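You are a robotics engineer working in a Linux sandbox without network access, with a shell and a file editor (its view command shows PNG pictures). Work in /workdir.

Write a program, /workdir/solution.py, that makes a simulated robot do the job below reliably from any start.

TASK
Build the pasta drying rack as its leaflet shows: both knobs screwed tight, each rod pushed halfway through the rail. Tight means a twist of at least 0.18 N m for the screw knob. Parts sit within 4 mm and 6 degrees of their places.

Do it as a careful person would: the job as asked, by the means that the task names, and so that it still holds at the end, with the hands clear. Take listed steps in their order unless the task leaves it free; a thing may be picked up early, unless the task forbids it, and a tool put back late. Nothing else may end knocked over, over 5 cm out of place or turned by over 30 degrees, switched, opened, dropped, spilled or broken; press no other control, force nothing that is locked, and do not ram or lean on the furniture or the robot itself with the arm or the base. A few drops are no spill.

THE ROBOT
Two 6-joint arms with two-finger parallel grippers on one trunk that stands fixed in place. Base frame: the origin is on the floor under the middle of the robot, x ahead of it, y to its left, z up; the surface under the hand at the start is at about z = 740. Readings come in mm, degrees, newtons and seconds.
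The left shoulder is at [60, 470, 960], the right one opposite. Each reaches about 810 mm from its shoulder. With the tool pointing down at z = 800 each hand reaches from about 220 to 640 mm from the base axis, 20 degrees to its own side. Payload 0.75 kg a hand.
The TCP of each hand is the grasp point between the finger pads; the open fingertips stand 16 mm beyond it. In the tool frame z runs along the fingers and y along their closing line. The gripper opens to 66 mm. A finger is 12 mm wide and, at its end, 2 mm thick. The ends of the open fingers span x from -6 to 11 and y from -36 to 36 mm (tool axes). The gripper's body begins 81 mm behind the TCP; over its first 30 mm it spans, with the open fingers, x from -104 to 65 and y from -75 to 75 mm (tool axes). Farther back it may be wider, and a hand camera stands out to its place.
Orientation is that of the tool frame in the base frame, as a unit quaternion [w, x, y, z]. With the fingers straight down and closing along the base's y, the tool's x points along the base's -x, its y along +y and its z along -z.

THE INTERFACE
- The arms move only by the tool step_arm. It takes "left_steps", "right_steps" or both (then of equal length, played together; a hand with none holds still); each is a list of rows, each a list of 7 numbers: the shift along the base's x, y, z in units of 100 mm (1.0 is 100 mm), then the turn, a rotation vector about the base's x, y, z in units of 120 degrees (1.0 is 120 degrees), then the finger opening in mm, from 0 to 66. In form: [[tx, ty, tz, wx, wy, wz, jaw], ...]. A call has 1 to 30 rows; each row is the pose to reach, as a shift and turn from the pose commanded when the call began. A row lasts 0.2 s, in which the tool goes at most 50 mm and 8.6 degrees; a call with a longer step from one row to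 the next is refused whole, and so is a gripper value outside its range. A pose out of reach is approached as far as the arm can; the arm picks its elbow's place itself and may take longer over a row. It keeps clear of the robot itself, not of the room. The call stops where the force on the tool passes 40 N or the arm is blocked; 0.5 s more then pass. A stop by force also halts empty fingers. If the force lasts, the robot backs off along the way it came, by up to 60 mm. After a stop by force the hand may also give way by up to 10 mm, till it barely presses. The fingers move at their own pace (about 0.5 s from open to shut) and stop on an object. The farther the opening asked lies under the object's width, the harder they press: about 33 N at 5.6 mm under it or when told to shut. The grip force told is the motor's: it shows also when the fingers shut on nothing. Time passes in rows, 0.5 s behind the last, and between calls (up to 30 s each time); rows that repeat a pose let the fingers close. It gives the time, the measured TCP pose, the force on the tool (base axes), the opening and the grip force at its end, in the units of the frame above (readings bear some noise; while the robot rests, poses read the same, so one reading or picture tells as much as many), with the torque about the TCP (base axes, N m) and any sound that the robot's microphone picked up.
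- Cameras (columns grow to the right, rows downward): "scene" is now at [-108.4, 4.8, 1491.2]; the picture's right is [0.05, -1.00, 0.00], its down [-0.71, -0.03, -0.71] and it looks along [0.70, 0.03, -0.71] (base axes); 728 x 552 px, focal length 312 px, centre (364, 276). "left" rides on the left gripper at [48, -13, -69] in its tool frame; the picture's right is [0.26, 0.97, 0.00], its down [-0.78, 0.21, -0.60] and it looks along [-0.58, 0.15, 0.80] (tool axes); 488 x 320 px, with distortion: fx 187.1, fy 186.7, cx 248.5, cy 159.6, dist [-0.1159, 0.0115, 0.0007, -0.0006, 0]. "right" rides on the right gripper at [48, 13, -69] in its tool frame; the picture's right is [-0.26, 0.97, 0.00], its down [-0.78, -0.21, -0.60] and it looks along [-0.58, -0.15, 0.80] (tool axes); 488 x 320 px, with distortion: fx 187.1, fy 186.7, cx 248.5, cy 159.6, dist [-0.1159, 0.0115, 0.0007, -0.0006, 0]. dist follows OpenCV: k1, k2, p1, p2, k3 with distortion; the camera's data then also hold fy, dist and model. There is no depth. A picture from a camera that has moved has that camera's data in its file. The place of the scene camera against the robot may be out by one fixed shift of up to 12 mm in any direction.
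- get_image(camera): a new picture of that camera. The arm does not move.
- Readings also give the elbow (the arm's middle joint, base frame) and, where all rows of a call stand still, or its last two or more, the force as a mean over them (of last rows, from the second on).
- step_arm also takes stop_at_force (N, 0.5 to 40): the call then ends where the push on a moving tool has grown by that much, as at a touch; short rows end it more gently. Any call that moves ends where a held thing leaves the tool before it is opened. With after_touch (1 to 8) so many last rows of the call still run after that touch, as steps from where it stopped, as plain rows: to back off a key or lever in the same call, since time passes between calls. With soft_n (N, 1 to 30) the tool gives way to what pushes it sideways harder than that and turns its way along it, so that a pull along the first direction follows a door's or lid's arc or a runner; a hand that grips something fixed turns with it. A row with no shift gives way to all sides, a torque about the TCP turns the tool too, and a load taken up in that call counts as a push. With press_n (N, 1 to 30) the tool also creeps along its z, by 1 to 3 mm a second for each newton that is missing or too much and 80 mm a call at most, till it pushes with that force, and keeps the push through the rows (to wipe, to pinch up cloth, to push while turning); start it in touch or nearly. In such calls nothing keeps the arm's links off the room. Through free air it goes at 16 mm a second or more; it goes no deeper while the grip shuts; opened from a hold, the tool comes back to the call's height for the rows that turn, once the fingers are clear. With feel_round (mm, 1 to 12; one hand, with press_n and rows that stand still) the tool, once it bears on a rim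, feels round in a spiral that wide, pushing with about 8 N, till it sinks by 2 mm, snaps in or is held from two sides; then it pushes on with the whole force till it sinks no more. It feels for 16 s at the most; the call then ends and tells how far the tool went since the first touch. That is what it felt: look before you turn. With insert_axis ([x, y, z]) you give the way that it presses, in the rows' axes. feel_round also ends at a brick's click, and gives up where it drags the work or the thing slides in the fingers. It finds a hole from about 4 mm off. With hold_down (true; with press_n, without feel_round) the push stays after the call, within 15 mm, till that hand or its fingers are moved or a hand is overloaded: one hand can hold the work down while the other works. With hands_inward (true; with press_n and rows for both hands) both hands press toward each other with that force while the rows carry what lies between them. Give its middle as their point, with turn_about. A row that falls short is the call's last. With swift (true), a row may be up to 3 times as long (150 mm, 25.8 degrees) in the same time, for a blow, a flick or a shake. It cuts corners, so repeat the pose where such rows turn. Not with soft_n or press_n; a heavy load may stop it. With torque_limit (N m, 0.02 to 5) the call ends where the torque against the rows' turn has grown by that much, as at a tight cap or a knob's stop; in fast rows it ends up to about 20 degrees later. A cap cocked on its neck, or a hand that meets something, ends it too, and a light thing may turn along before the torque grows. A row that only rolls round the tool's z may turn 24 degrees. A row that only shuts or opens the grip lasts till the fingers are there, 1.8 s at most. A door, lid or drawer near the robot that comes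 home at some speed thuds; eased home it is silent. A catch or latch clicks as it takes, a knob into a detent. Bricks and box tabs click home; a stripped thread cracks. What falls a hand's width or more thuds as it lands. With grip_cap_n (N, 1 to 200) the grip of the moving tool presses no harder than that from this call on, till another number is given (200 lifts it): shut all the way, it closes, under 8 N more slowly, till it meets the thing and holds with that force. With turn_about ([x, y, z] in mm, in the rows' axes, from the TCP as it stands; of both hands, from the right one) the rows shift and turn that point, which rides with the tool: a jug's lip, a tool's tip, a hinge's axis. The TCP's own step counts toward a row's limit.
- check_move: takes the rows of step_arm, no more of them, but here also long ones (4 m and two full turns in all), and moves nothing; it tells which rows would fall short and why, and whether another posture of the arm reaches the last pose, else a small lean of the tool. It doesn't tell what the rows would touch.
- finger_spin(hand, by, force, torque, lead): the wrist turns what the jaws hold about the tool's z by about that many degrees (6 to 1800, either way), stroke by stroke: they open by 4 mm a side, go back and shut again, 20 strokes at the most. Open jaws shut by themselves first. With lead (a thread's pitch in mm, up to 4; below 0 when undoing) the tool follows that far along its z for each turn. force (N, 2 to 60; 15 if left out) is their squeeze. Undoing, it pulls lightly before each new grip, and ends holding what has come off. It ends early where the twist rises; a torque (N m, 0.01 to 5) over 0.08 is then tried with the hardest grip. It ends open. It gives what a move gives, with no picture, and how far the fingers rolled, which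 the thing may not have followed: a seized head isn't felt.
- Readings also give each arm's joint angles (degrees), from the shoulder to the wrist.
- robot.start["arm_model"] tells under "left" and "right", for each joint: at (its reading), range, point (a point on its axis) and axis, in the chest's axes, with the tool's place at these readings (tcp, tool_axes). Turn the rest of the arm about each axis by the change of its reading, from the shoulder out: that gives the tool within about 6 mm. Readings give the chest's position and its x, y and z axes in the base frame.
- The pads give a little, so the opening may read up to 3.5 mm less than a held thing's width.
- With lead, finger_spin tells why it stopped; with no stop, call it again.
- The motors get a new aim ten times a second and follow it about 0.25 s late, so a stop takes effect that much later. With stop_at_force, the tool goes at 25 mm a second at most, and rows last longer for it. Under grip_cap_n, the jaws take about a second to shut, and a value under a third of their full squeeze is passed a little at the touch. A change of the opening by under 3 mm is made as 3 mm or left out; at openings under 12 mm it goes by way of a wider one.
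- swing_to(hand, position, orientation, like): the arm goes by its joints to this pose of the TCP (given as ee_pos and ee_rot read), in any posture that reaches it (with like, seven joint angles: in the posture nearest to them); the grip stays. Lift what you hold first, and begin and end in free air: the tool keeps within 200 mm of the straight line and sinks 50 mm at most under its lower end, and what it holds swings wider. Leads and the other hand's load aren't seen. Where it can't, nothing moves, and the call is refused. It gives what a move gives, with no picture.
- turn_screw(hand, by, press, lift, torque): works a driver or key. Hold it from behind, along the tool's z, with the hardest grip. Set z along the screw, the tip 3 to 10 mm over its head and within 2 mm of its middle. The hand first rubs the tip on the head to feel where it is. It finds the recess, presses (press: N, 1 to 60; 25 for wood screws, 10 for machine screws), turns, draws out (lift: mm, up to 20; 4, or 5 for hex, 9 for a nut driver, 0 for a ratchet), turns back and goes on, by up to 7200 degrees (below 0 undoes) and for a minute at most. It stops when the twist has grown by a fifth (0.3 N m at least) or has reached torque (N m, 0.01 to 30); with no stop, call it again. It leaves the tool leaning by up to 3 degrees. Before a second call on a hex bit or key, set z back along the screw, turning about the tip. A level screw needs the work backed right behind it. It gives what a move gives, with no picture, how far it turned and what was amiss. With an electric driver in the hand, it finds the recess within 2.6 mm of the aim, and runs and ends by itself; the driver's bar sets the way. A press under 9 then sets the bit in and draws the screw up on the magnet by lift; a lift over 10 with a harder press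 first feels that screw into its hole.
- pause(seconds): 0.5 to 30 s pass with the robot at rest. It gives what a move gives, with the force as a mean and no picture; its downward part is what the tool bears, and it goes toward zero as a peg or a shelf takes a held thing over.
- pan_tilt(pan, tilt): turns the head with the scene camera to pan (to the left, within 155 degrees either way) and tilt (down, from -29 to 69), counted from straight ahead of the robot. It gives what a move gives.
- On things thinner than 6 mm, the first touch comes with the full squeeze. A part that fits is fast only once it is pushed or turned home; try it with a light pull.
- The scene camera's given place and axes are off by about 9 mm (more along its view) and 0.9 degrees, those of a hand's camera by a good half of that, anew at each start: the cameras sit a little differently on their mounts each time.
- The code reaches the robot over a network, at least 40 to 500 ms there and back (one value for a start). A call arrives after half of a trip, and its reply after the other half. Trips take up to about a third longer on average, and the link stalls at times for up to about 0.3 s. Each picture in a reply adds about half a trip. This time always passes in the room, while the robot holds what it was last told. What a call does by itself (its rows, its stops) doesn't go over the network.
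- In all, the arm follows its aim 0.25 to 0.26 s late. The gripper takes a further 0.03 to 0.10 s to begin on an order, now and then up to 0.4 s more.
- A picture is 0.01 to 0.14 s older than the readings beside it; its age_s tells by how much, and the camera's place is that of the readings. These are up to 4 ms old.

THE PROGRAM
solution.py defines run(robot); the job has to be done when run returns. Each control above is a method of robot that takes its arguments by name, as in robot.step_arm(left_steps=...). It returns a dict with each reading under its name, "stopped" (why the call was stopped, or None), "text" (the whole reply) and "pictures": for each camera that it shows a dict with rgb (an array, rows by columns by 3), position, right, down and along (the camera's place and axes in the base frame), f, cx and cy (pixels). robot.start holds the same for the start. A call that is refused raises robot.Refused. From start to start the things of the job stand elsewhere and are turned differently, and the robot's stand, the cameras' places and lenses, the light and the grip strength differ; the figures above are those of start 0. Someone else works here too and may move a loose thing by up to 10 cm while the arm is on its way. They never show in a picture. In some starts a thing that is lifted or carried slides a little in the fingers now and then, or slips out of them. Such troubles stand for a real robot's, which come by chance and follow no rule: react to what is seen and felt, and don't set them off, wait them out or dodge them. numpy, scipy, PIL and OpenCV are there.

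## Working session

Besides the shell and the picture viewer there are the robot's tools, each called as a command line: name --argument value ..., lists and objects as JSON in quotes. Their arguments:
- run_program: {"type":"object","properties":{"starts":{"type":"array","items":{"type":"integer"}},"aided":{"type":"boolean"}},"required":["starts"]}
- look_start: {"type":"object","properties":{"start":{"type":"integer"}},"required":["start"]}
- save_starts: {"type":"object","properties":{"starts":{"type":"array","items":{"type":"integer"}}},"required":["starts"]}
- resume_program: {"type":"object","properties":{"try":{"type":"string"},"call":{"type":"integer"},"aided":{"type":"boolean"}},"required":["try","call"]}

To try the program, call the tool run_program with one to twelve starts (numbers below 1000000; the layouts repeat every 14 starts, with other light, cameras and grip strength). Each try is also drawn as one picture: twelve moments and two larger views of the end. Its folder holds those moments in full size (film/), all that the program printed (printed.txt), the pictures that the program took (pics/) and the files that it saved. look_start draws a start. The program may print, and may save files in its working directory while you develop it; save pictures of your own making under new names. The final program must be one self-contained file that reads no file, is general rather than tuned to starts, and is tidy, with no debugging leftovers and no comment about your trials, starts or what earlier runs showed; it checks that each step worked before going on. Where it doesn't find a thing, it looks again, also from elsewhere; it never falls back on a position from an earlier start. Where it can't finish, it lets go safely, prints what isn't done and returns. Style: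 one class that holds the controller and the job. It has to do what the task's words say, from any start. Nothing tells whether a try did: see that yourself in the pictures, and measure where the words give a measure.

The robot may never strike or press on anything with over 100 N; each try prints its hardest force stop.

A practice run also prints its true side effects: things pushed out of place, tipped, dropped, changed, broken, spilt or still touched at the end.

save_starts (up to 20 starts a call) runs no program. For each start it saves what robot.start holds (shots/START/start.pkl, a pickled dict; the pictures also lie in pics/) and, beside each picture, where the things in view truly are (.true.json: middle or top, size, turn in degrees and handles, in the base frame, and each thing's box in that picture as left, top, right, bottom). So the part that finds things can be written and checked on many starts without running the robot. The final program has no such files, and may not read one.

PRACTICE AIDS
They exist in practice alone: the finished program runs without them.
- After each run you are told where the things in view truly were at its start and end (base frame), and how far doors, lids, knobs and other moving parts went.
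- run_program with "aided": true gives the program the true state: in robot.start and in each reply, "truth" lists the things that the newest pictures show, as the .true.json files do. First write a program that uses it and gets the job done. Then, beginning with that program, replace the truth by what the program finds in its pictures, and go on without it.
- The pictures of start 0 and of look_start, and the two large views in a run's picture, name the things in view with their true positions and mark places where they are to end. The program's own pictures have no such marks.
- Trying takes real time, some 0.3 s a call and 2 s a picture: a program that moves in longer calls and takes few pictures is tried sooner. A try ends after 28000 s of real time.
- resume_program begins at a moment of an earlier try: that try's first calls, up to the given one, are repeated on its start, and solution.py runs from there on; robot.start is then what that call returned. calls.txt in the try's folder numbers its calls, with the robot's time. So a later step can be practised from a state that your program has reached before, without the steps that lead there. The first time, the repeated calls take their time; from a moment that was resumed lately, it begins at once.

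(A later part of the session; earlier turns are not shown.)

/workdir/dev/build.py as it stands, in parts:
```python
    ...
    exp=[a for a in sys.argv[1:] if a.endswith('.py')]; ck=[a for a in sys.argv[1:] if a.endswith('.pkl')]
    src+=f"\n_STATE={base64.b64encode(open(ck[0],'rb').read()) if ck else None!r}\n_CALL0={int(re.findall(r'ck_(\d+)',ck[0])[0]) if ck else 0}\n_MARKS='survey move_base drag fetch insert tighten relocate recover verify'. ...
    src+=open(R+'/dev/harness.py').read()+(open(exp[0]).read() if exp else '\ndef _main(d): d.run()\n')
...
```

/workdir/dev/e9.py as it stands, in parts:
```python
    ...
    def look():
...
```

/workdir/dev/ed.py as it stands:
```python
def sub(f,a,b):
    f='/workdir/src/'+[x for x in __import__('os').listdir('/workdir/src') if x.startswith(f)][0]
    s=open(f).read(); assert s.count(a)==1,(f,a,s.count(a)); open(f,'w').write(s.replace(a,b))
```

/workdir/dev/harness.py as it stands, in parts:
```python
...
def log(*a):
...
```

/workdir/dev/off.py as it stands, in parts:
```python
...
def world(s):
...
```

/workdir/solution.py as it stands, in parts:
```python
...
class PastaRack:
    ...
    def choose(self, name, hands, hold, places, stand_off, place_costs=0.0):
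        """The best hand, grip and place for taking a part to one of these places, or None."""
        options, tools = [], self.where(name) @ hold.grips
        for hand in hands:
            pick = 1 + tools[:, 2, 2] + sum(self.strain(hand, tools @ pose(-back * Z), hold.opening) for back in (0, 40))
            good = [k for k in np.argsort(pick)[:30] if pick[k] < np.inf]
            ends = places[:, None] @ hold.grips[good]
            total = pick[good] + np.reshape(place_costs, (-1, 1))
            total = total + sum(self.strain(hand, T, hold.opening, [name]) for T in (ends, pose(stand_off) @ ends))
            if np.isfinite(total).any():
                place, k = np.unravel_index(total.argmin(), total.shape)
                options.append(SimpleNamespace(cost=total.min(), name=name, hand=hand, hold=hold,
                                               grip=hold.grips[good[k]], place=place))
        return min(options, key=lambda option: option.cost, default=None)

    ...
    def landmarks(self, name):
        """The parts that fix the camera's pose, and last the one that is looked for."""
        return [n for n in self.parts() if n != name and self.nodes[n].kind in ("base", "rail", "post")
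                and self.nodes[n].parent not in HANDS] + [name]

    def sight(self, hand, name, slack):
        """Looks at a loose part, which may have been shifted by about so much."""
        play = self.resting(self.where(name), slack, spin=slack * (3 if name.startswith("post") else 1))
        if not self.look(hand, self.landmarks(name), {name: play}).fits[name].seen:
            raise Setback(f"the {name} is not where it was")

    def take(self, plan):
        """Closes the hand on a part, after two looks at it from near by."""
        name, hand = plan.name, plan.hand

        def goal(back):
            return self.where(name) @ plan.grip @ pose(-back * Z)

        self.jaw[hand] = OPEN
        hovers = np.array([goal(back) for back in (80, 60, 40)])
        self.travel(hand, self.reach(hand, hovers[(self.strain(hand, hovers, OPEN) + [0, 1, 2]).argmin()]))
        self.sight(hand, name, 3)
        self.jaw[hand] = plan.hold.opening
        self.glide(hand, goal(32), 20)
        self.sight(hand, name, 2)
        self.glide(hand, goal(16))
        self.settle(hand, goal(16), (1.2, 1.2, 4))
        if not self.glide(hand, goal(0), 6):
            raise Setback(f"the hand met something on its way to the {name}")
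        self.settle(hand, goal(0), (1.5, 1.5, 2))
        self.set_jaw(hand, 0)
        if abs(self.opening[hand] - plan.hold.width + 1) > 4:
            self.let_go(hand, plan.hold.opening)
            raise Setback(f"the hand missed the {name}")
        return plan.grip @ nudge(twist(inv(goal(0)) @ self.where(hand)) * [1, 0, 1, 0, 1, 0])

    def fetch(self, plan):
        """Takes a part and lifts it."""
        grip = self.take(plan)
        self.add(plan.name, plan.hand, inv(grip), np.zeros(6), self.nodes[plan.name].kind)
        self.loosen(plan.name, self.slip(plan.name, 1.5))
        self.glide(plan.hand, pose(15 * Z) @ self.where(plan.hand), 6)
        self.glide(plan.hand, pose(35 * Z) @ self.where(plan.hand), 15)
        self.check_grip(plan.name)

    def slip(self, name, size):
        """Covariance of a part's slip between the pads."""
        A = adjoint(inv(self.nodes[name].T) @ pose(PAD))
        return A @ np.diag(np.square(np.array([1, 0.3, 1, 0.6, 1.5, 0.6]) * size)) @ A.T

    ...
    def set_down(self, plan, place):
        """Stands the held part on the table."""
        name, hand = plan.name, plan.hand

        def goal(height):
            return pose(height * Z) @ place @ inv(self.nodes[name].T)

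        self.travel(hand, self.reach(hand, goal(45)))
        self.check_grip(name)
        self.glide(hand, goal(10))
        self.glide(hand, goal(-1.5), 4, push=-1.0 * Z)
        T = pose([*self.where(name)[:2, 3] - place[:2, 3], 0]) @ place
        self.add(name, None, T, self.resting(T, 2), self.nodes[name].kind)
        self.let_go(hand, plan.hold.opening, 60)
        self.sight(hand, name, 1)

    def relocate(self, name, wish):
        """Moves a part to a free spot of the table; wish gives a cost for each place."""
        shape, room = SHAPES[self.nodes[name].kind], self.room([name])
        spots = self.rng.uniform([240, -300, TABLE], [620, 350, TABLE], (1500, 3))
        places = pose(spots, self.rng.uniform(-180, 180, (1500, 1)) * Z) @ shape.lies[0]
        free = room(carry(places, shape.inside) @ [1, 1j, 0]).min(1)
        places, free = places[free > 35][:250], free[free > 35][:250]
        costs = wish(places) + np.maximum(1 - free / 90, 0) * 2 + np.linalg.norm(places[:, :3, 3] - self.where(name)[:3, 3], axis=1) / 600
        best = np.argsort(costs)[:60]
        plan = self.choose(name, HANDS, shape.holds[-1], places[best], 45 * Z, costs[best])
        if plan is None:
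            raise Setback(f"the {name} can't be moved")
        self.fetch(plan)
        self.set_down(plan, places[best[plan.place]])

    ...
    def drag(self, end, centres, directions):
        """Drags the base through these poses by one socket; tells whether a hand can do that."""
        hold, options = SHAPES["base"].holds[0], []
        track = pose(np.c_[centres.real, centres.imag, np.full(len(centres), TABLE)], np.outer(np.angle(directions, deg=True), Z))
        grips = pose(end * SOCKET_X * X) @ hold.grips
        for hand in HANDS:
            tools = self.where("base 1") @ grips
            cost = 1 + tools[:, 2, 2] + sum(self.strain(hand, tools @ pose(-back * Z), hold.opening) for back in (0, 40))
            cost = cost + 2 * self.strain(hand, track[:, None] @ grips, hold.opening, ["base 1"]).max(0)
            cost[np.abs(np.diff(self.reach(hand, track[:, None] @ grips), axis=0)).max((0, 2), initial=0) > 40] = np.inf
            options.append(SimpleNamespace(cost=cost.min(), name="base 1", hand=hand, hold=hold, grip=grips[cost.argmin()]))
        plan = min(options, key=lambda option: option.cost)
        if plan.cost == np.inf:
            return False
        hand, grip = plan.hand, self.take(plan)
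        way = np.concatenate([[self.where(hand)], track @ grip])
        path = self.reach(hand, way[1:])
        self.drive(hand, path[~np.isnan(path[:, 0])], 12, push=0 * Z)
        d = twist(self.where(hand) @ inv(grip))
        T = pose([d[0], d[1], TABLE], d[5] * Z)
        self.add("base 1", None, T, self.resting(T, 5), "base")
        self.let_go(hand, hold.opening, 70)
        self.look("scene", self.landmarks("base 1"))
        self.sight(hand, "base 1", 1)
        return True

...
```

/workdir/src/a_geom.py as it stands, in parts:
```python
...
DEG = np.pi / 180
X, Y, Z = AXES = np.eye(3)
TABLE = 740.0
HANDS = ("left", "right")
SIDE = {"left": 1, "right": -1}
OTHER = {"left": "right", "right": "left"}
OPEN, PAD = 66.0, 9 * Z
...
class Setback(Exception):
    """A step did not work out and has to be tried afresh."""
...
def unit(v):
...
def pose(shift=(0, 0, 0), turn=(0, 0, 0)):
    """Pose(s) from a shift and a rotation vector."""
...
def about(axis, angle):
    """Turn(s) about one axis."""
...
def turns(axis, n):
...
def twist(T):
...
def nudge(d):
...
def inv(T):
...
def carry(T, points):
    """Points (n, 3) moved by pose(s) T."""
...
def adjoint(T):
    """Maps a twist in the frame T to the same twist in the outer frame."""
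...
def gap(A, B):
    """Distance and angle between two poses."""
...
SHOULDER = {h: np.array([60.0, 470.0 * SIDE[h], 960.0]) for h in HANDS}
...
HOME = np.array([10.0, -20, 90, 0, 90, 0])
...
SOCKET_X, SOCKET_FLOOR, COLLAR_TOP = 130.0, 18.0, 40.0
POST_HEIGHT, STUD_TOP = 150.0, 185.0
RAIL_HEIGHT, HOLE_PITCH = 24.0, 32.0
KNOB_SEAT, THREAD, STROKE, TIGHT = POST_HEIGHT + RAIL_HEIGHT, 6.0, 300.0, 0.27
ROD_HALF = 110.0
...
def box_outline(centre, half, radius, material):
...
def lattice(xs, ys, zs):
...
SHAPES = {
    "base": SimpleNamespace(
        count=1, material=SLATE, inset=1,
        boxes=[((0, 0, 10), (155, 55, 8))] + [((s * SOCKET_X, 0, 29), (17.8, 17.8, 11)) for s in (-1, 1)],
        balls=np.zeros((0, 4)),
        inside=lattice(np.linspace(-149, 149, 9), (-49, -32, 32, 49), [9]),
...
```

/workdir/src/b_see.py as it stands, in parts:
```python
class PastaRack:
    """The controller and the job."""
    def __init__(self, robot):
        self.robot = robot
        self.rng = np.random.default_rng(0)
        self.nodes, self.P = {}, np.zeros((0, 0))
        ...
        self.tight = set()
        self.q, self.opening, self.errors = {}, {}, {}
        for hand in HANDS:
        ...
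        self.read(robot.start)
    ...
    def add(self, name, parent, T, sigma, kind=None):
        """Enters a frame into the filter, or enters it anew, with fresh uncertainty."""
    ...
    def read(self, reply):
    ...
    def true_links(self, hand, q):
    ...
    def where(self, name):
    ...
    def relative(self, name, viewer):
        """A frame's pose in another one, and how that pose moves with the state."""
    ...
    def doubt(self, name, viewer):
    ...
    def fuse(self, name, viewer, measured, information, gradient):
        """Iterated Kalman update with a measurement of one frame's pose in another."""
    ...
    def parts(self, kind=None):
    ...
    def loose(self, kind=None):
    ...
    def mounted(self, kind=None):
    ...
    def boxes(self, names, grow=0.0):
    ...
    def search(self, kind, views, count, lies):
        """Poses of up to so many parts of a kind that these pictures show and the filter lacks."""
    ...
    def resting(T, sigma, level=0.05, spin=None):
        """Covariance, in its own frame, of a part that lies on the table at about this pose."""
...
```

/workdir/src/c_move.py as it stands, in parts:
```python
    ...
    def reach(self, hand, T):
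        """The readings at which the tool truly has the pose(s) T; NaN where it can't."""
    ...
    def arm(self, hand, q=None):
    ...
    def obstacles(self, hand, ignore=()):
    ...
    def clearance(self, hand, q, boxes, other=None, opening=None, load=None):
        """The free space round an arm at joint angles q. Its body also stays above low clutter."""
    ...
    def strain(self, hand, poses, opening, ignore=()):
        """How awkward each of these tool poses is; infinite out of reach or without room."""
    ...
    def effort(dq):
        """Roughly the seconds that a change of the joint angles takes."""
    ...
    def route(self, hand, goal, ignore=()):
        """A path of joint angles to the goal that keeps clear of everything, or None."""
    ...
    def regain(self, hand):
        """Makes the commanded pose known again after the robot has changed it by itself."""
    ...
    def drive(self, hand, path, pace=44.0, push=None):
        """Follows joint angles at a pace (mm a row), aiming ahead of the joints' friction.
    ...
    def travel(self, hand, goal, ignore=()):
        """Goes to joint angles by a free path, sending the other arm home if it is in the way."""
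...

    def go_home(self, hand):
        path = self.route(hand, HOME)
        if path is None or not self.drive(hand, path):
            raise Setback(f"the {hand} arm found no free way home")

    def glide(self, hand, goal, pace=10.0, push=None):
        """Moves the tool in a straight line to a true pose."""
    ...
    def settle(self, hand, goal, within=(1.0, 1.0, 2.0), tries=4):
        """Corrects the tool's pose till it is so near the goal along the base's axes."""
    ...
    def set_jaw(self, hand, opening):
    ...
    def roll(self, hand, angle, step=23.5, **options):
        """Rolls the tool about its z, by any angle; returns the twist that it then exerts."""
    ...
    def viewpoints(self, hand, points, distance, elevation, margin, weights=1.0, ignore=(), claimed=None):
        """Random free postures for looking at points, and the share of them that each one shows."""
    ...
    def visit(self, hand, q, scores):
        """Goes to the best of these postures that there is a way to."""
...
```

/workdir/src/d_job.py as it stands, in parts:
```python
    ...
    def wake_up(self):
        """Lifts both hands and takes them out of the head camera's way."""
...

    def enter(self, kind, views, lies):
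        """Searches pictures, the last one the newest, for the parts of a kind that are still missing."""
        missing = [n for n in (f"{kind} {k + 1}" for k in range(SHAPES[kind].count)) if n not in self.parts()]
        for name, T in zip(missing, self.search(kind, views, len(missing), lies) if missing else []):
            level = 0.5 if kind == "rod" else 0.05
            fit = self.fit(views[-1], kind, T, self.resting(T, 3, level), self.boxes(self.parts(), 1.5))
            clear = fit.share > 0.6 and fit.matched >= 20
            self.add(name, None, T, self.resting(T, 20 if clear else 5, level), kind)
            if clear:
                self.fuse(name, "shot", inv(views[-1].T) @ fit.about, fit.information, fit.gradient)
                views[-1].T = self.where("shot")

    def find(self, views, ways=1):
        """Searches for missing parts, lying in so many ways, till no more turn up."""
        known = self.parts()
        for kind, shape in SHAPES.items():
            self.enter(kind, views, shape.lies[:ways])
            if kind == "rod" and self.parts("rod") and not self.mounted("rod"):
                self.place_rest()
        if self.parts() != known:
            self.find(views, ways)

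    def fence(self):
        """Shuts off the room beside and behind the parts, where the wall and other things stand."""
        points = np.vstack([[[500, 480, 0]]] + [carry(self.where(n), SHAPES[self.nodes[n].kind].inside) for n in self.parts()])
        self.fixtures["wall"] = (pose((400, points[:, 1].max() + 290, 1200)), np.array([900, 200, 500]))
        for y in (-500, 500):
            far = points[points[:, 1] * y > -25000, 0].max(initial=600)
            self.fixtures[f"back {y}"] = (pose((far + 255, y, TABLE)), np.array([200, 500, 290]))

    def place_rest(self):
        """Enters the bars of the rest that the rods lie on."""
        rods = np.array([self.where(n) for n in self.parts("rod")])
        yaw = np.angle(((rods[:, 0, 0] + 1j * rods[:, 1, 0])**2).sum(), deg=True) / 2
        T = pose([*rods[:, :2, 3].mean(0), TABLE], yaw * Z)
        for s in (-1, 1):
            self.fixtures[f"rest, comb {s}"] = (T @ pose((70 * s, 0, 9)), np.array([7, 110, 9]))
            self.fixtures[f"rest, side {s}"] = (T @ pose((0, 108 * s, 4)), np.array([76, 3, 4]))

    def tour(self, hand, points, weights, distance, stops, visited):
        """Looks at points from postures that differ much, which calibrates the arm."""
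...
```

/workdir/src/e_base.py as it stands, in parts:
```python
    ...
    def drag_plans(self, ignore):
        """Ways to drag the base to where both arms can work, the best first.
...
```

```bash
cd /workdir && cat > src/f_hand.py <<'EOF'

    # ------------------------------------------------------------ handling parts

    def choose(self, name, hands, hold, places, stand_off, place_costs=0.0):
        """The best hand, grip and place for taking a part to one of these places, or None."""
        options, tools = [], self.where(name) @ hold.grips
        for hand in hands:
            pick = 1 + tools[:, 2, 2] + sum(self.strain(hand, tools @ pose(-back * Z), hold.opening) for back in (0, 40))
            good = np.argsort(pick)[:np.isfinite(pick).sum()]
            good = np.r_[good[:15], self.rng.permutation(good[15:])[:45]]
            ends = places[:, None] @ hold.grips[good]
            total = pick[good] + np.reshape(place_costs, (-1, 1))
            total = total + sum(self.strain(hand, T, hold.opening, [name]) for T in (ends, pose(stand_off) @ ends))
            if np.isfinite(total).any():
                place, k = np.unravel_index(total.argmin(), total.shape)
                options.append(SimpleNamespace(cost=total.min(), name=name, hand=hand, hold=hold,
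                                               grip=hold.grips[good[k]], place=place))
        return cheapest(options)

    def landmarks(self, name):
        """The parts that fix the camera's pose, and last the one that is looked for."""
        return [n for n in self.parts() if n != name and self.nodes[n].kind in ("base", "rail", "post")
                and self.nodes[n].parent not in HANDS] + [name]

    def sight(self, hand, name, slack):
        """Looks at a part that the hand is near, and which may have been shifted by about so much."""
        play = self.resting(self.where(name), slack, spin=slack * (3 if name.startswith("post") else 1))
        if not self.look(hand, self.landmarks(name), {name: play}).fits[name].seen:
            self.suspects.add(name)
            raise Setback(f"the {name} is not where it was")

    def take(self, plan):
        """Closes the hand on a part, after two looks at it from near by; returns the grip made."""
        name, hand = plan.name, plan.hand

        def goal(back):
            T = self.where(name) @ plan.grip
            tips = carry(T, lattice((-6, 11), (-plan.hold.opening / 2, plan.hold.opening / 2), [16]))
            return pose(max(TABLE + 0.5 - tips[:, 2].min(), 0) * Z) @ T @ pose(-back * Z)

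        self.jaw[hand] = OPEN
        hovers = np.array([goal(back) for back in (80, 60, 40)])
        self.travel(hand, self.reach(hand, hovers[(self.strain(hand, hovers, OPEN) + [0, 1, 2]).argmin()]))
        self.sight(hand, name, 3)
        self.jaw[hand] = plan.hold.opening
        self.glide(hand, goal(32), 20)
        self.sight(hand, name, 2)
        self.glide(hand, goal(16))
        self.settle(hand, goal(16), (1.2, 1.2, 4))
        if not self.glide(hand, goal(0), 6):
            raise Setback(f"the hand met something on its way to the {name}")
        self.settle(hand, goal(0), (1.5, 1.5, 2))
        self.set_jaw(hand, 0)
        if not self.grips(hand, plan.hold):
            self.suspects.add(name)
            raise Setback(f"the hand missed the {name}")
        return plan.grip @ nudge(twist(inv(self.where(name) @ plan.grip) @ self.where(hand)) * [1, 0, 1, 0, 1, 0])

    def grips(self, hand, hold):
        return abs(self.opening[hand] - hold.width + 1) < 4

    def grasp(self, plan):
        """Takes a part, which from now on goes with the hand."""
        self.add(plan.name, plan.hand, inv(self.take(plan)), np.zeros(6), self.nodes[plan.name].kind)
        slot = self.nodes[plan.name].slot
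        self.P[slot, slot] = self.slip(plan.name, 1.5)

    def fetch(self, plan):
        """Takes a part and lifts it."""
        self.grasp(plan)
        self.glide(plan.hand, pose(15 * Z) @ self.where(plan.hand), 6)
        self.glide(plan.hand, pose(35 * Z) @ self.where(plan.hand), 15)
        self.check_grip(plan.name, [plan.hand])

    def slip(self, name, size):
        """Covariance of a part's slip between the pads."""
        A = adjoint(inv(self.nodes[name].T) @ pose(PAD))
        return A @ np.diag(np.square(np.array([1, 0.2, 1, 0.4, 1.5, 0.4]) * size)) @ A.T

    def check_grip(self, name, cameras):
        """Sees how a part now sits in the fingers; returns the other parts that were seen, too."""
        node, seen, missed = self.nodes[name], set(), False
        if self.opening[node.parent] < 2.5:
            raise Setback(f"the {name} has slipped out")
        for camera in cameras:
            view = self.look(camera, self.landmarks(name), {name: self.slip(name, 2.5)})
            if not view.fits[name].seen:
                view.fits.update(self.track(view, [name], {name: self.slip(name, 7)}))
            seen |= {n for n, fit in view.fits.items() if fit.seen}
            missed |= view.fits[name].wrong > 0.25
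        if name not in seen and (missed or len(cameras) > 1):
            raise Setback(f"the {name} has shifted in the fingers")
        return seen

    def let_go(self, hand, opening, back=45):
        self.set_jaw(hand, opening)
        self.glide(hand, self.where(hand) @ pose(-20 * Z), 7)
        self.glide(hand, self.where(hand) @ pose((20 - back) * Z), 15)

    def set_down(self, name, place):
        """Stands the held part on the table."""
        node = self.nodes[name]
        hand = node.parent

        def goal(height):
            return pose(height * Z) @ place @ inv(node.T)

        self.travel(hand, self.reach(hand, goal(45)))
        self.look(hand, self.landmarks(name), {name: self.slip(name, 3)})
        self.glide(hand, goal(10))
        self.glide(hand, goal(-1.5), 4, push=-1.0 * Z)
        T = pose([*self.where(name)[:2, 3] - place[:2, 3], 0]) @ place
        self.add(name, None, T, self.resting(T, 2), node.kind)
        self.let_go(hand, min(max(self.opening[hand] + 22, 36), OPEN), 60)
        self.sight(hand, name, 1)

    def free_places(self, name, wish, lie):
        """Free places on the table for a part, and their costs, of which wish gives a share."""
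        kind, room, n = self.nodes[name].kind, self.room([name]), 3000
        spots = self.rng.uniform([240, -450, TABLE], [620, 450, TABLE], (n, 3))
        yaws, spins = self.rng.uniform(-180, 180, (2, n, 1))
        places = pose(spots, yaws * Z) @ lie @ pose(turn=spins * SHAPES[kind].axis)
        free = room(carry(places, SHAPES[kind].inside) @ [1, 1j, 0]).min(1)
        way = np.linalg.norm(spots - self.where(name)[:3, 3], axis=1)
        costs = wish(places) + 2 * np.maximum(1 - free / 90, 0) + way / 600 + 100 * (free < 25)
        best = np.argsort(costs)[:120]
        return places[best], costs[best]

    def relocate(self, name, wish):
        """Moves a part to a free spot of the table; wish gives a cost for each place."""
        shape = SHAPES[self.nodes[name].kind]
        for lie in shape.stands:
            places, costs = self.free_places(name, wish, lie)
            plan = cheapest(self.choose(name, HANDS, hold, places, 45 * Z, costs) for hold in shape.holds)
            if plan:
                self.fetch(plan)
                return self.set_down(name, places[plan.place])
        raise Setback(f"the {name} is out of reach")

    def put_down(self, name):
        """Puts a held part on the table, wherever the hand can."""
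        node = self.nodes[name]
        hand = node.parent
        for lie in SHAPES[node.kind].stands + SHAPES[node.kind].lies:
            places, costs = self.free_places(name, lambda places: self.within_reach([hand], places), lie)
            costs += sum(self.strain(hand, pose(height * Z) @ places @ inv(node.T), OPEN) for height in (6, 45))
            if np.isfinite(costs).any():
                return self.set_down(name, places[costs.argmin()])
        raise Setback(f"there is no place for the {name}")

    @staticmethod
    def within_reach(hands, places):
        """A cost for places, by how far they lie from the best ground of all these hands."""
        return np.max([((np.linalg.norm(places[:, :2, 3] - SHOULDER[h][:2], axis=1) - 450) / 90)**2 for h in hands], 0)

    def drag(self, end, centres, directions):
        """Drags the base through these poses by one socket; tells whether a hand can do that."""
        hold, rack, options = SHAPES["base"].holds[0], ["base 1"] + self.mounted(), []
        track = pose(np.c_[centres.real, centres.imag, np.full(len(centres), TABLE)],
                     np.outer(np.angle(directions, deg=True), Z))
        grips = pose(end * SOCKET_X * X) @ hold.grips
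        for hand in HANDS:
            tools = self.where("base 1") @ grips
            cost = 1 + tools[:, 2, 2] + sum(self.strain(hand, tools @ pose(-back * Z), hold.opening) for back in (0, 40))
            cost = cost + 2 * self.strain(hand, track[:, None] @ grips, hold.opening, rack).max(0)
            cost[np.abs(np.diff(self.reach(hand, track[:, None] @ grips), axis=0)).max((0, 2), initial=0) > 40] = np.inf
            options.append(SimpleNamespace(cost=cost.min(), name="base 1", hand=hand, hold=hold, grip=grips[cost.argmin()]))
        plan = cheapest(options)
        if plan.cost == np.inf:
            return False
        hand, grip = plan.hand, self.take(plan)
        path = self.reach(hand, track @ grip)
        self.drive(hand, path[~np.isnan(path[:, 0])], 12, push=0 * Z)
        d = twist(self.where(hand) @ inv(grip))
        T = pose([d[0], d[1], TABLE], d[5] * Z)
        self.add("base 1", None, T, self.resting(T, 5), "base")
        self.let_go(hand, hold.opening, 70)
        self.look("scene", self.landmarks("base 1"))
        self.sight(hand, "base 1", 1)
        return True

    def move_base(self):
        """Drags the base a stroke nearer to where both arms can work, or moves a knob out of its way."""
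        rack, knobs = ["base 1"] + self.mounted(), self.loose("knob")
        plans, bold = self.drag_plans(rack), self.drag_plans(rack + knobs)
        if bold[0][0] + 3 < plans[0][0]:
            swept = np.concatenate([np.ravel(z + u * np.linspace(-110, 110, 6)[:, None]) for _, z, u in bold[0][1]]
                                   + [[complex(*self.where("base 1")[:2, 3])]])

            def distance(places):
                return np.abs(places[:, 0, 3, None] + 1j * places[:, 1, 3, None] - swept).min(1)

            name = min(knobs, key=lambda n: distance(self.where(n)[None])[0])
            return self.relocate(name, lambda places: np.minimum(*(self.within_reach([h], places) for h in HANDS))
                                 + np.maximum(140 - distance(places), 0) / 10)
        for _, strokes in plans[:60]:
            if not strokes:
                break
            if self.drag(*strokes[0]):
                return
        self.bench = self.where("base 1")
EOF
cat > src/g_build.py <<'EOF'

    # ------------------------------------------------------------ putting parts together

    def watch(self, hand, points, claimed, way):
        """Posts a hand where its camera shows points from another side than the working hand's does."""
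        q, shares = self.viewpoints(hand, points, (130, 240), (20, 65), 25, claimed=claimed)
        if len(q):
            centre = points.mean(0)
            own = unit(self.where(OTHER[hand] + " camera")[:3, 3] - centre)
            sights = (self.true_links(hand, q)[:, 6] @ self.nodes[hand + " camera"].T)[:, :3, 3] - centre
            across = np.abs(unit(sights) @ unit(np.cross(own, way)))
            near = -np.linalg.norm(sights, axis=1) / 300
            self.visit(hand, q, 2 * shares + across + near - 0.1 * self.effort(q - self.q[hand]))

    def offset(self, name):
        """How far a part is from its seat, as a twist in the seat's frame."""
        seat = self.seats[name]
        return twist(inv(self.where(seat.host) @ seat.T) @ self.where(name))

    def shortfall(self, name):
        """How far a part still has to go along its way; a rod can also have gone too far."""
        left = -self.offset(name)[:3] @ self.seats[name].way
        return abs(left) if name.startswith("rod") else left

    def aim_at(self, name, left):
        """The tool pose that brings the held part so far short of its seat."""
        seat = self.seats[name]
        return self.where(seat.host) @ seat.T @ pose(-left * seat.way) @ inv(self.nodes[name].T)

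    def advance(self, name, left, pace, push=None):
        """Moves the held part to so far short of its seat; returns how far short it is seen to be."""
        hand = self.nodes[name].parent
        self.glide(hand, self.aim_at(name, left), pace, push)
        seen = self.check_grip(name, [hand, OTHER[hand]])
        log("   offset", self.offset(name), "sd", np.sqrt(np.diag(self.doubt(name, self.seats[name].host))).round(2).tolist())
        return self.shortfall(name) if self.seats[name].host in seen else np.inf

    def observe(self, name):
        """Posts the free hand so that it sees the held part go into its seat."""
        seat, hand = self.seats[name], self.nodes[name].parent
        poses = [self.aim_at(name, left) for left in np.linspace(0, seat.depth + 30, 3)]
        claimed = self.reach(hand, np.array(poses + [poses[0] @ pose(-50 * Z)]))
        T = self.where(seat.host) @ seat.T
        self.watch(OTHER[hand], carry(T, seat.mouth), claimed[~np.isnan(claimed[:, 0])], T[:3, :3] @ seat.way)

    def insert(self, plan, **seat):
        """Fetches a part and slides it into a seat.

        The seat is a pose T on a host; the part gets there along a way (in its own frame), by a
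        depth. The mouth holds points that show how it meets the host.
        """
        name, hand, depth = plan.name, plan.hand, seat["depth"]
        self.seats[name] = SimpleNamespace(hold=plan.hold, **seat)
        self.fetch(plan)
        self.travel(hand, self.reach(hand, self.aim_at(name, depth + 30)))
        self.check_grip(name, [hand])
        for attempt in range(6):
            if attempt % 2 == 0:
                self.observe(name)
            self.advance(name, depth + 16, 10)
            if self.advance(name, depth + 5, 6) < np.inf and self.advance(name, depth - 7, 3, 0 * Z) < depth - 3:
                if all(self.advance(name, left, 6, 0 * Z) < left + 5 for left in range(int(depth) - 30, 10, -45)):
                    if self.push_home(name):
                        return
            self.glide(hand, self.aim_at(name, depth + 30), 6, 0 * Z)
        raise Setback(f"the {name} does not go in")

    def push_home(self, name):
        """Takes the held part the rest of its way and lets go of it; tells whether it got there."""
        seat, node = self.seats[name], self.nodes[name]
        hand = node.parent
        if not any(self.advance(name, -beyond, 5, 0 * Z) < 1.5 for beyond in ((0, 0, 0) if node.kind == "rod" else (4, 8, 12))):
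            return False
        self.glide(hand, self.where(hand), 5, 0 * Z)
        self.add(name, seat.host, self.relative(name, seat.host)[0], np.ones(6), node.kind)
        self.let_go(hand, seat.hold.opening, 50)
        if not any([self.look(camera, self.landmarks(name)).fits[name].seen for camera in (hand, OTHER[hand])]):
            self.suspects.add(name)
            raise Setback(f"the {name} did not stay in its place")
        log("   final", self.offset(name))
        return True

    def reseat(self, name):
        """Takes a part that sits short of its seat, or beyond it, and slides it there."""
        seat = self.seats[name]
        plan = self.choose(name, HANDS, seat.hold, (self.where(seat.host) @ seat.T)[None], 0 * Z)
        if plan is None:
            raise Setback(f"the {name} is out of place and out of reach")
        self.grasp(plan)
        self.observe(name)
        if not self.push_home(name):
            raise Setback(f"the {name} does not go home")

    def set_post(self):
        taken = [np.sign(self.seats[n].T[0, 3]) for n in self.mounted("post")]
        seats = np.concatenate([pose((s * SOCKET_X, 0, SOCKET_FLOOR)) @ turns(Z, 4) for s in (-1, 1) if s not in taken])
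        places, depth = self.where("base 1") @ seats, COLLAR_TOP - SOCKET_FLOOR
        plan = cheapest(self.choose(n, HANDS, SHAPES["post"].holds[0], places, (depth + 30) * Z, -places[:, 1, 3] / 100)
                        for n in self.loose("post"))
        if plan is None:
            name = min(self.loose("post"), key=lambda n: self.within_reach(["right"], self.where(n)[None])[0])
            return self.relocate(name, lambda places: self.within_reach(["right"], places))
        self.insert(plan, host="base 1", T=seats[plan.place], way=-Z, depth=depth,
                    mouth=lattice((-25, 25), (-25, 25), (depth + 2, depth + 40)))

    def set_rail(self):
        a, b = sorted((carry(self.nodes[n].T, STUD_TOP * Z[None])[0] for n in self.parts("post")), key=lambda p: p[0])
        middle = [*(a + b)[:2] / 2, SOCKET_FLOOR + POST_HEIGHT + RAIL_HEIGHT / 2]
        seats = pose(middle, np.arctan2(b[1] - a[1], b[0] - a[0]) / DEG * Z) @ turns(Z, 2)
        seats, depth = np.concatenate([seats, seats @ about(X, 180)]), STUD_TOP - POST_HEIGHT
        upright = self.where("rail 1")[2, 2] > -0.5
        plan = self.choose("rail 1", HANDS, SHAPES["rail"].holds[0], self.where("base 1") @ seats[:2], (depth + 30) * Z)
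        if plan is None:
            return self.relocate("rail 1", lambda places: self.within_reach(["right"], places))
        self.insert(plan, host="base 1", T=seats[plan.place], way=-Z, depth=depth,
                    mouth=lattice((-150, -110, 110, 150), (-25, 25), (-30, depth + 15)))

    def set_knob(self):
        """Puts a knob on a free stud, as far as it goes without turning."""
        taken = [self.nodes[n].parent for n in self.mounted("knob")]
        seats = [(n, pose((KNOB_SEAT + THREAD) * Z) @ T) for n in self.parts("post") if n not in taken for T in turns(Z, 12)]
        places, depth = np.array([self.where(n) @ T for n, T in seats]), STUD_TOP - KNOB_SEAT - THREAD
        plan = cheapest(self.choose(n, HANDS, SHAPES["knob"].holds[0], places, (depth + 30) * Z) for n in self.loose("knob"))
        if plan is None:
            return self.relocate(self.loose("knob")[0], lambda places: self.within_reach(HANDS, places))
        host, T = seats[plan.place]
        self.insert(plan, host=host, T=T, way=-Z, depth=depth, mouth=lattice((-18, 18), (-18, 18), (-3, 14)))

    def tighten(self, name):
        """Screws a knob down in long strokes of the wrist, then twists it till the fingers slip."""
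        hold, host = SHAPES["knob"].holds[0], self.nodes[name].parent
        upright = hold.grips[hold.grips[:, 2, 2] < -0.999]
        height = np.clip(self.nodes[name].T[2, 3] - KNOB_SEAT, 0, THREAD)

        def goal(grip, above=0):
            return self.where(host) @ pose((KNOB_SEAT + height + above) * Z) @ grip

        hand = min(HANDS, key=lambda h: self.strain(h, goal(upright), 44, [name]).min())
        wound = np.abs(self.reach(hand, goal(upright, 40))[:, 5] - SIDE[hand] * STROKE / 2)
        grip = upright[np.nan_to_num(wound, nan=999).argmin()]
        self.go_home(OTHER[hand])
        self.jaw[hand] = hold.opening
        self.travel(hand, self.reach(hand, goal(grip, 40)))
        self.sight(hand, name, 0.5)
        self.glide(hand, goal(grip, 20))
        self.glide(hand, goal(grip), 6)
        snug = False
        for _ in range(14):
            self.settle(hand, goal(grip), (1.2, 1.2, 2))
            self.set_jaw(hand, 0)
            if not self.grips(hand, hold):
                break
            if snug:
                torque = max(self.roll(hand, 12, 4) for _ in range(2))
                log("   torque", torque, self.opening[hand], twist(inv(goal(grip)) @ self.where(hand)))
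                if torque > TIGHT:
                    self.tight.add(name)
                    break
            else:
                snug = self.roll(hand, STROKE, torque_limit=0.2) > 0.15 or self.reply["stopped"]
                height = 0 if snug else max(height - STROKE / 360, 0)
                log("   stroke", self.reply["time"], self.reply[hand + "_wrist_torque"], self.opening[hand], twist(inv(goal(grip)) @ self.where(hand)))
            if self.reply["stopped"]:
                self.regain(hand)
            self.set_jaw(hand, 44)
            self.roll(hand, twist(inv(self.where(hand)) @ goal(grip) @ about(Z, STROKE / 2))[5] - STROKE / 2)
        self.add(name, host, pose((KNOB_SEAT + height) * Z), [0.3, 0.3, 2, 0.3, 0.3, 0.1], "knob")
        self.let_go(hand, hold.opening, 50)
        self.sight(hand, name, 0.5)
        log("   final", twist(self.nodes[name].T))
        if name not in self.tight:
            raise Setback(f"the {name} does not get tight")

    def set_rod(self):
        """Pushes a rod halfway through the rail, filling the holes from right to left."""
        rail, depth, rolls = self.where("rail 1"), ROD_HALF + 13, np.arange(-15, 16, 5)
        front = about(Z, -90 * np.sign(rail[1, 0]))
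        taken = [round((inv(front) @ self.seats[n].T)[1, 3] / HOLE_PITCH) for n in self.mounted("rod")]
        hole = min(k for k in range(-3, 4) if k not in taken)
        seats, plans = front @ pose(hole * HOLE_PITCH * Y) @ about(X, rolls), []
        for name in self.loose("rod"):
            for hold, flip in zip(SHAPES["rod"].holds, turns(Z, 2)):
                plans.append(self.choose(name, ["left"], hold, rail @ seats @ flip, -(depth + 30) * (rail @ front)[:3, 0],
                                         0.3 * (rolls / 15)**2 + self.where(name)[1, 3] / 60))
                if plans[-1]:
                    plans[-1].flip = flip
        plan = cheapest(plans)
        if plan is None:
            return self.relocate(self.loose("rod")[0], lambda places: self.within_reach(["left"], places) + 4 * places[:, 1, 0]**2)
        self.insert(plan, host="rail 1", T=seats[plan.place] @ plan.flip, way=plan.flip[:3, 0], depth=depth,
                    mouth=carry(plan.flip, lattice((-70, -40, -13, 40), (-15, 15), [0])))
EOF
cat > src/z_run.py <<'EOF'

    # ------------------------------------------------------------ the job

    def withdraw(self, hand):
        """Gets a hand out of whatever it was at, puts down what it holds, and takes it home."""
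        self.regain(hand)
        held = [n for n in self.parts() if self.nodes[n].parent == hand]
        if held and self.opening[hand] > 2.5:
            seat = self.seats.get(held[0])
            if seat and np.linalg.norm(self.offset(held[0])[:3]) < seat.depth + 25:
                self.glide(hand, self.aim_at(held[0], seat.depth + 30), 6, 0 * Z)
            self.put_down(held[0])
        elif self.clearance(hand, self.q[hand], self.obstacles(hand)) < 25 or self.jaw[hand] == 0:
            self.forget(held)
            self.let_go(hand, min(self.opening[hand] + 14, OPEN) if self.jaw[hand] == 0 else self.jaw[hand], 50)
        self.jaw[hand] = OPEN
        self.go_home(hand)

    def recover(self):
        for hand in sorted(HANDS, key=lambda h: self.jaw[h] == 0):
            self.withdraw(hand)
        self.scan()

    def verify(self):
        """Looks the finished rack over from both sides."""
        seen = set()
        points = np.vstack([carry(self.where(n), SHAPES["rod"].inside[::7]) for n in self.parts("rod")])
        play = {n: np.diag([25, 0.1, 0.1, 0.01, 0.1, 0.1]) for n in self.parts("rod")}
        for hand in HANDS:
            self.go_home(OTHER[hand])
            for view in self.tour(hand, points, 1.0, (200, 300), 2, [HOME], play):
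                seen |= {n for n, fit in view.fits.items() if fit.seen}
        log("   verify", {n: self.offset(n).round(1).tolist() for n in self.mounted()}, set(self.parts()) - seen)
        self.suspects = set(self.parts()) - seen
        if self.suspects:
            raise Setback("not seen on the rack: " + ", ".join(sorted(self.suspects)))

    def next_step(self):
        """What there is to do next, by the leaflet's order; None when the rack is built."""
        if "base 1" in self.parts() and np.any(np.array(gap(self.bench, self.where("base 1"))) > [25, 8]):
            return self.move_base
        for name in self.mounted():
            if name.startswith("knob") and name not in self.tight:
                return lambda: self.tighten(name)
            if self.shortfall(name) > 2.5:
                return lambda: self.reseat(name)
        for kind, step in (("post", self.set_post), ("rail", self.set_rail), ("knob", self.set_knob), ("rod", self.set_rod)):
            if len(self.mounted(kind)) < SHAPES[kind].count:
                return step if self.loose(kind) and "base 1" in self.parts() else self.scan
        return None

    def unfinished(self):
        missing = [f"{shape.count - len(self.mounted(kind))} {kind}(s) not mounted" for kind, shape in SHAPES.items()
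                   if kind != "base" and len(self.mounted(kind)) < shape.count]
        return (missing + [f"{n} not tight" for n in self.mounted("knob") if n not in self.tight]
                + [f"{n} out of place" for n in self.mounted() if self.shortfall(n) > 2.5])

    def run(self):
        self.wake_up()
        step, setbacks = self.survey, 0
        for _ in range(90):
            try:
                step()
                checked, step = step == self.verify, self.next_step()
                if step is None and checked:
                    break
                step = step or self.verify
            except (Setback, self.robot.Refused) as trouble:
                log("SETBACK", trouble)
                print("Setback:", trouble)
                step, setbacks = self.recover, setbacks + 1
                if setbacks > 15:
                    break
        for hand in HANDS:
            try:
                self.withdraw(hand)
            except (Setback, self.robot.Refused) as trouble:
                print("Setback:", trouble)
        print("Not done: " + ", ".join(self.unfinished()) if self.unfinished() else "The rack is built.")


def run(robot):
    PastaRack(robot).run()
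EOF
cd dev && python3 - <<'EOF'
from ed import sub
sub('a','''class Setback(Exception):
    """A step did not work out and has to be tried afresh."""
''','''class Setback(Exception):
    """A step did not work out and has to be tried afresh."""


def cheapest(plans):
    return min(filter(None, plans), key=lambda plan: plan.cost, default=None)
''')
sub('a','''holds=[hold(12, 22, turns(Z, 2)[k:k + 1], (-45, 0, -2), range(15, 36, 5)) for k in (0, 1)],''','''stands=[pose(6 * Z)], axis=0 * X,
        holds=[hold(12, 22, turns(Z, 2)[k:k + 1], (-45, 0, -2), range(5, 36, 5)) for k in (0, 1)]
        + [hold(12, 22, turns(Z, 2), (0, 0, -2), range(-45, 46, 15))],''')
sub('a','''holds=[hold(32, 52, turns(Z, 24), 22 * Z, tilts, 4 * Z) for tilts in ([0], range(0, 46, 15))],''','''stands=[pose(), pose((-15, 0, 9.5), 70 * Y)], axis=Z,
        holds=[hold(32, 52, turns(Z, 24), 22 * Z, tilts, 4 * Z) for tilts in (range(0, 61, 15), range(120, 151, 15))],''')
sub('a','''        holds=[hold(26, 50, turns(Z, 4), 126''','''        stands=[pose()], axis=0 * X,
        holds=[hold(26, 50, turns(Z, 4), 126''')
sub('a','''        holds=[hold(26, 46, turns(Z, 2)''','''        stands=[pose(12 * Z)], axis=0 * X,
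        holds=[hold(26, 46, turns(Z, 2)''')
sub('a','range(0, 51, 10))],\n        outline=np.vstack([box_outline(10','range(0, 71, 10))],\n        outline=np.vstack([box_outline(10')
sub('b','self.tight = set()','self.seats, self.tight, self.suspects, self.bench = {}, set(), set(), pose()')
sub('e','for n in self.parts("post")])','for n in self.loose("post")])')
sub('g','''        seats, depth = np.concatenate([seats, seats @ about(X, 180)]), STUD_TOP - POST_HEIGHT
        upright = self.where("rail 1")[2, 2] > -0.5
''','''        depth = STUD_TOP - POST_HEIGHT
''')
sub('g','@ seats[:2],','@ seats,')
EOF
python3 - <<'EOF'
s=open('../src/d_job.py').read()
a=s.index('    def enter(self'); 
s=s[:a]+'''    def enter(self, kind, views, lies):
        """Searches pictures, the last one the newest, for the parts of a kind that are still missing."""
        missing = [n for n in (f"{kind} {k + 1}" for k in range(SHAPES[kind].count)) if n not in self.parts()]
        for name, T in zip(missing, self.search(kind, views, len(missing), lies) if missing else []):
            if kind == "base" and name in self.nodes:
                T = min(T @ turns(Z, 2), key=lambda option: gap(option, self.nodes[name].T)[1])
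            level = 0.5 if kind == "rod" else 0.05
            fit = self.fit(views[-1], kind, T, self.resting(T, 3, level), self.boxes(self.parts(), 1.5))
            clear = fit.share > 0.6 and fit.matched >= 20
            self.add(name, None, T, self.resting(T, 20 if clear else 5, level), kind)
            if clear:
                self.fuse(name, "shot", inv(views[-1].T) @ fit.about, fit.information, fit.gradient)
                views[-1].T = self.where("shot")

    def forget(self, names):
        for name in names:
            self.nodes[name].kind = None
            self.tight.discard(name)

    def find(self, views, ways):
        """Searches for missing parts, lying in so many ways, till no more turn up."""
        known = self.parts()
        for kind, shape in SHAPES.items():
            self.enter(kind, views, shape.lies[:ways])
            if kind == "rod" and self.parts("rod") and not self.seats:
                self.place_rest()
        if self.parts() != known:
            self.find(views, ways)

    def fence(self):
        """Shuts off the room beside and behind the parts, where the wall and other things stand."""
        points = np.vstack([[[500, 480, 0]]] + [carry(self.where(n), SHAPES[self.nodes[n].kind].inside) for n in self.parts()])
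        self.fixtures["wall"] = (pose((400, points[:, 1].max() + 290, 1200)), np.array([900, 200, 500]))
        for y in (-500, 500):
            far = points[points[:, 1] * y > -25000, 0].max(initial=600)
            self.fixtures[f"back {y}"] = (pose((far + 255, y, TABLE)), np.array([200, 500, 290]))

    def place_rest(self):
        """Enters the bars of the rest that the rods lie on."""
        rods = np.array([self.where(n) for n in self.parts("rod")])
        yaw = np.angle(((rods[:, 0, 0] + 1j * rods[:, 1, 0])**2).sum(), deg=True) / 2
        T = pose([*rods[:, :2, 3].mean(0), TABLE], yaw * Z)
        for s in (-1, 1):
            self.fixtures[f"rest, comb {s}"] = (T @ pose((70 * s, 0, 9)), np.array([7, 110, 9]))
            self.fixtures[f"rest, side {s}"] = (T @ pose((0, 108 * s, 4)), np.array([76, 3, 4]))

    def tour(self, hand, points, weights, distance, stops, visited, play={}):
        """Looks at points from postures that differ much, which also calibrates the arm."""
        views = []
        for _ in range(stops):
            q, shares = self.viewpoints(hand, points, distance, (40, 90), 35, weights)
            novelty = np.min([self.effort(q - old) for old in visited], 0)
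            if self.visit(hand, q, shares + 0.2 * np.minimum(novelty, 2.5) - 0.03 * self.effort(q - self.q[hand])):
                visited.append(self.q[hand])
                views.append(self.look(hand, None, play))
        return views

    def scan(self):
        """Looks over the table with all cameras, forgets parts that are gone and finds missing ones."""
        views = [self.look("scene")]
        if not self.nodes.get("base 1"):
            self.enter("base", views, SHAPES["base"].lies)
        for hand in HANDS:
            self.go_home(OTHER[hand])
            self.look(hand, [])
            self.fixtures["unknown"] = (pose((600, 0, TABLE)), np.array([400, 1000, 250]))
            table = lattice(np.arange(300, 750, 80), SIDE[hand] * np.arange(80, 500, 80), [TABLE + 20])
            base = [carry(self.where(n), SHAPES["base"].inside) + 15 * Z for n in self.parts("base")]
            points = np.vstack([table] + 2 * base)
            views += self.tour(hand, points, 1.0, (380, 520), 2, self.visited[hand])
            self.go_home(hand)
            del self.fixtures["unknown"]
        views = views[1:] + [self.look("scene")]
        fits = {n: [view.fits[n] for view in views if n in view.fits] for n in self.parts()}
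        self.forget([n for n in fits if not any(fit.seen for fit in fits[n])
                     and (n in self.suspects or any(fit.wrong > 0.2 and fit.shown > 20 for fit in fits[n]))])
        self.suspects = set()
        self.find(views, 1)
        self.find(views, 3)
        self.fence()

    def survey(self):
        """Finds all the parts, and calibrates arms and cameras on them."""
        self.fence()
        self.scan()
        for hand in HANDS if self.parts("base") else ():
            points = carry(self.where("base 1"), SHAPES["base"].inside) + 15 * Z
            self.tour(hand, points, 1.0, (220, 340), 3, self.visited[hand])
            self.go_home(hand)
'''
open('../src/d_job.py','w').write(s)
from ed import sub
sub('b','self.q, self.opening, self.errors = {}, {}, {}','self.q, self.opening, self.errors, self.visited = {}, {}, {}, {hand: [HOME] for hand in HANDS}')
sub('c','''    def go_home(self, hand):
        path = self.route(hand, HOME)''','''    def go_home(self, hand):
        if np.abs(self.q[hand] - HOME).max() < 4:
            return
        path = self.route(hand, HOME)''')
EOF
cat > t30.py <<'EOF'
from off import *
import sys
for s in map(int,sys.argv[1:]):
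    t0=time.time()
    c=world(s); c.fence()
    cost,strokes=c.drag_plans(['base 1']+c.parts('knob'))[0]
    if strokes: z,u=strokes[-1][1][-1],strokes[-1][2][-1]; c.nodes['base 1'].T=pose((z.real,z.imag,TABLE),np.angle(u,deg=True)*Z)
    base=c.where('base 1'); T=twist(base)
    out=[f'base({T[0]:.0f},{T[1]:.0f},{T[5]:.0f}) {len(strokes)}']
    seats=np.concatenate([pose((k*SOCKET_X,0,SOCKET_FLOOR))@turns(Z,4) for k in (-1,1)])
    for k,n in enumerate(c.parts('post')): c.add(n,'base 1',seats[4*k],[1]*6,'post')
    c.add('rail 1','base 1',pose(180*Z),[1]*6,'rail')
    for n in c.parts('knob'):
        r=[c.choose(n,HANDS,SHAPES['knob'].holds[0],c.where(m)@pose(180*Z)@turns(Z,12),35*Z) for m in c.parts('post')]
        p=c.where(n)[:2,3]
        out.append(f"knob({p[0]:.0f},{p[1]:.0f}) "+'/'.join(f'{x.hand[0]}{x.cost:.1f}' if x else '--' for x in r))
    for n,m in zip(c.parts('knob'),c.parts('post')):
        c.add(n,m,pose(174*Z),[1]*6,'knob'); up=SHAPES['knob'].holds[0].grips; up=up[up[:,2,2]<-.999]
        out.append('tight %.1f'%min(c.strain(h,c.where(n)@pose(46*Z)@up,44,[n]).min() for h in HANDS))
    rr=[]
    def ins(plan,**seat):
        c.seats[plan.name]=SimpleNamespace(**seat); rr.append(f'{plan.cost-c.where(plan.name)[1,3]/60:.1f}({180-np.linalg.norm(twist(plan.flip@plan.grip)[3:]):.0f})'); c.add(plan.name,'rail 1',seat['T'],[1]*6,'rod')
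    c.insert=ins; c.relocate=lambda *a: rr.append('--')
    for k in range(7): c.set_rod()
    print(s,' | '.join(out),' '.join(rr),f'{time.time()-t0:.0f}s')
EOF
python3 t30.py 0 1 2 3 4 5 6 > /tmp/a.txt & python3 t30.py 7 8 9 10 11 12 13 > /tmp/b.txt; wait; cat /tmp/a.txt /tmp/b.txt
```

```text
0 base(359,15,80) 2 | knob(580,-296) r0.0/r1.3 | knob(588,80) l0.6/l0.2 | tight 0.0 | tight 0.0 1.2(5) 0.9(5) 0.9(5) 0.9(5) 1.0(5) 1.0(5) 1.4(5) 1s
1 base(363,26,-100) 3 | knob(365,-157) r3.1/r1.0 | knob(483,-140) r2.4/r0.0 | tight 0.0 | tight 0.0 2.1(5) 1.9(5) 1.6(5) 2.8(5) 1.3(5) 1.1(5) 1.3(5) 1s
2 base(339,22,86) 2 | knob(424,46) l1.7/l0.0 | knob(324,-195) r0.1/r0.8 | tight 0.0 | tight 0.0 1.2(5) 0.9(5) 0.9(5) 1.0(5) 1.6(5) 2.1(5) 3.1(5) 1s
3 base(359,31,78) 3 | knob(440,-116) r0.0/r2.5 | knob(386,-11) --/-- | tight 0.0 | tight 0.0 1.1(5) 0.9(5) 0.9(5) 0.9(5) 0.9(5) 0.9(5) 1.2(5) 1s
4 base(361,26,-99) 3 | knob(333,-202) r1.6/r0.0 | knob(616,-168) r2.6/r0.5 | tight 0.0 | tight 0.0 1.2(5) 0.9(5) 0.9(5) 0.9(5) 1.0(5) 1.0(5) 1.4(5) 1s
5 base(331,-0,-89) 4 | knob(484,-210) r1.0/r0.0 | knob(588,-233) r1.4/r0.0 | tight 0.0 | tight 0.0 1.5(10) 0.9(5) 0.9(5) 0.9(5) 0.9(5) 0.9(5) 1.3(5) 1s
6 base(371,23,-100) 2 | knob(561,189) l0.1/l0.8 | knob(616,121) l0.2/l0.5 | tight 0.0 | tight 0.0 1.2(5) 0.9(5) 0.9(5) 0.9(5) 0.9(5) 0.9(5) 1.3(5) 1s
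7 base(368,51,-93) 1 | knob(500,34) l0.3/l1.0 | knob(507,263) l0.0/l0.4 | tight 0.0 | tight 0.1 1.1(5) 0.9(5) 1.0(5) 1.0(5) 1.0(5) 1.0(5) 1.3(5) 1s
8 base(367,33,-91) 3 | knob(404,-95) --/-- | knob(392,-1) --/-- | tight 0.0 | tight 0.0 1.0(5) 1.5(5) 1.0(5) 0.9(5) 0.9(5) 0.9(5) 1.2(5) 1s
9 base(360,26,79) 2 | knob(518,-335) r0.0/r2.4 | knob(617,-114) r0.4/r2.9 | tight 0.0 | tight 0.0 1.2(5) 0.9(5) 0.9(5) 0.9(5) 0.9(5) 0.9(5) 1.3(5) 1s
10 base(359,20,80) 3 | knob(298,-79) --/-- | knob(569,145) l0.6/l0.1 | tight 0.0 | tight 0.0 1.3(5) 1.0(5) 1.2(5) 1.3(5) 1.5(5) 1.7(5) 2.2(5) 1s
11 base(366,27,82) 2 | knob(431,-163) r0.0/r1.9 | knob(626,-186) r0.3/r2.4 | tight 0.0 | tight 0.0 1.2(5) 0.9(5) 0.9(5) 0.9(5) 0.9(5) 0.9(5) 1.4(5) 1s
12 base(366,17,79) 2 | knob(590,-424) r-0.0/r1.5 | knob(455,-355) r-0.0/r1.2 | tight 0.0 | tight 0.0 1.2(10) 0.9(5) 1.0(5) 1.0(5) 1.2(5) 1.4(5) 2.0(5) 1s
13 base(378,25,-97) 2 | knob(426,47) --/-- | knob(313,-178) r2.2/r0.2 | tight 0.0 | tight 0.0 1.3(10) 0.9(5) 0.9(5) 0.9(5) 0.9(5) 0.9(5) 1.3(5) 1s
```

```bash
cd /workdir/dev && python3 - <<'EOF'
from ed import sub
sub('z','''    def run(self):
        self.wake_up()
        step, setbacks = self.survey, 0
''','''    def run(self):
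        self.wake_up()
        self.work(self.survey)

    def work(self, step):
        setbacks = 0
''')
sub('a','hold(26, 46, turns(Z, 2), (-15, 0, 2), range(-30, 51, 10))','hold(25, 46, np.concatenate(turns(X, 4)[:, None] @ turns(Z, 2)), (-15, 0, 2), range(-30, 51, 10))')
EOF
sed -i "s/survey move_base drag fetch insert tighten relocate recover verify/survey move_base set_post set_rail set_knob set_rod tighten reseat relocate recover verify/" build.py
cat > resume.py <<'EOF'
def _main(d): d.work(lambda: None)
EOF
cat > sm.sh <<'EOF'
#!/bin/bash
# sm.sh run : one line per start
for d in /workdir/runs/$(printf %03d $1)_start*; do
echo "## ${d##*start}: $(grep -a 'CHECKPOINT\|SETBACK\|Error' $d/log.txt | sed 's/== CHECKPOINT //; s/ call /#/; s/ t=.*//; s/set_//; s/SETBACK/!!/; s/  */ /g; s/ #/#/; s/move_base/mb/; s/tighten knob ./ti/; s/relocate/reloc/' | tr '\n' ' ') t=$(grep -a 'CHECKPOINT end' $d/log.txt | sed 's/.*t=//')"
done
EOF
chmod +x sm.sh; cd .. && python3 dev/build.py
```

```text
(no output)
```

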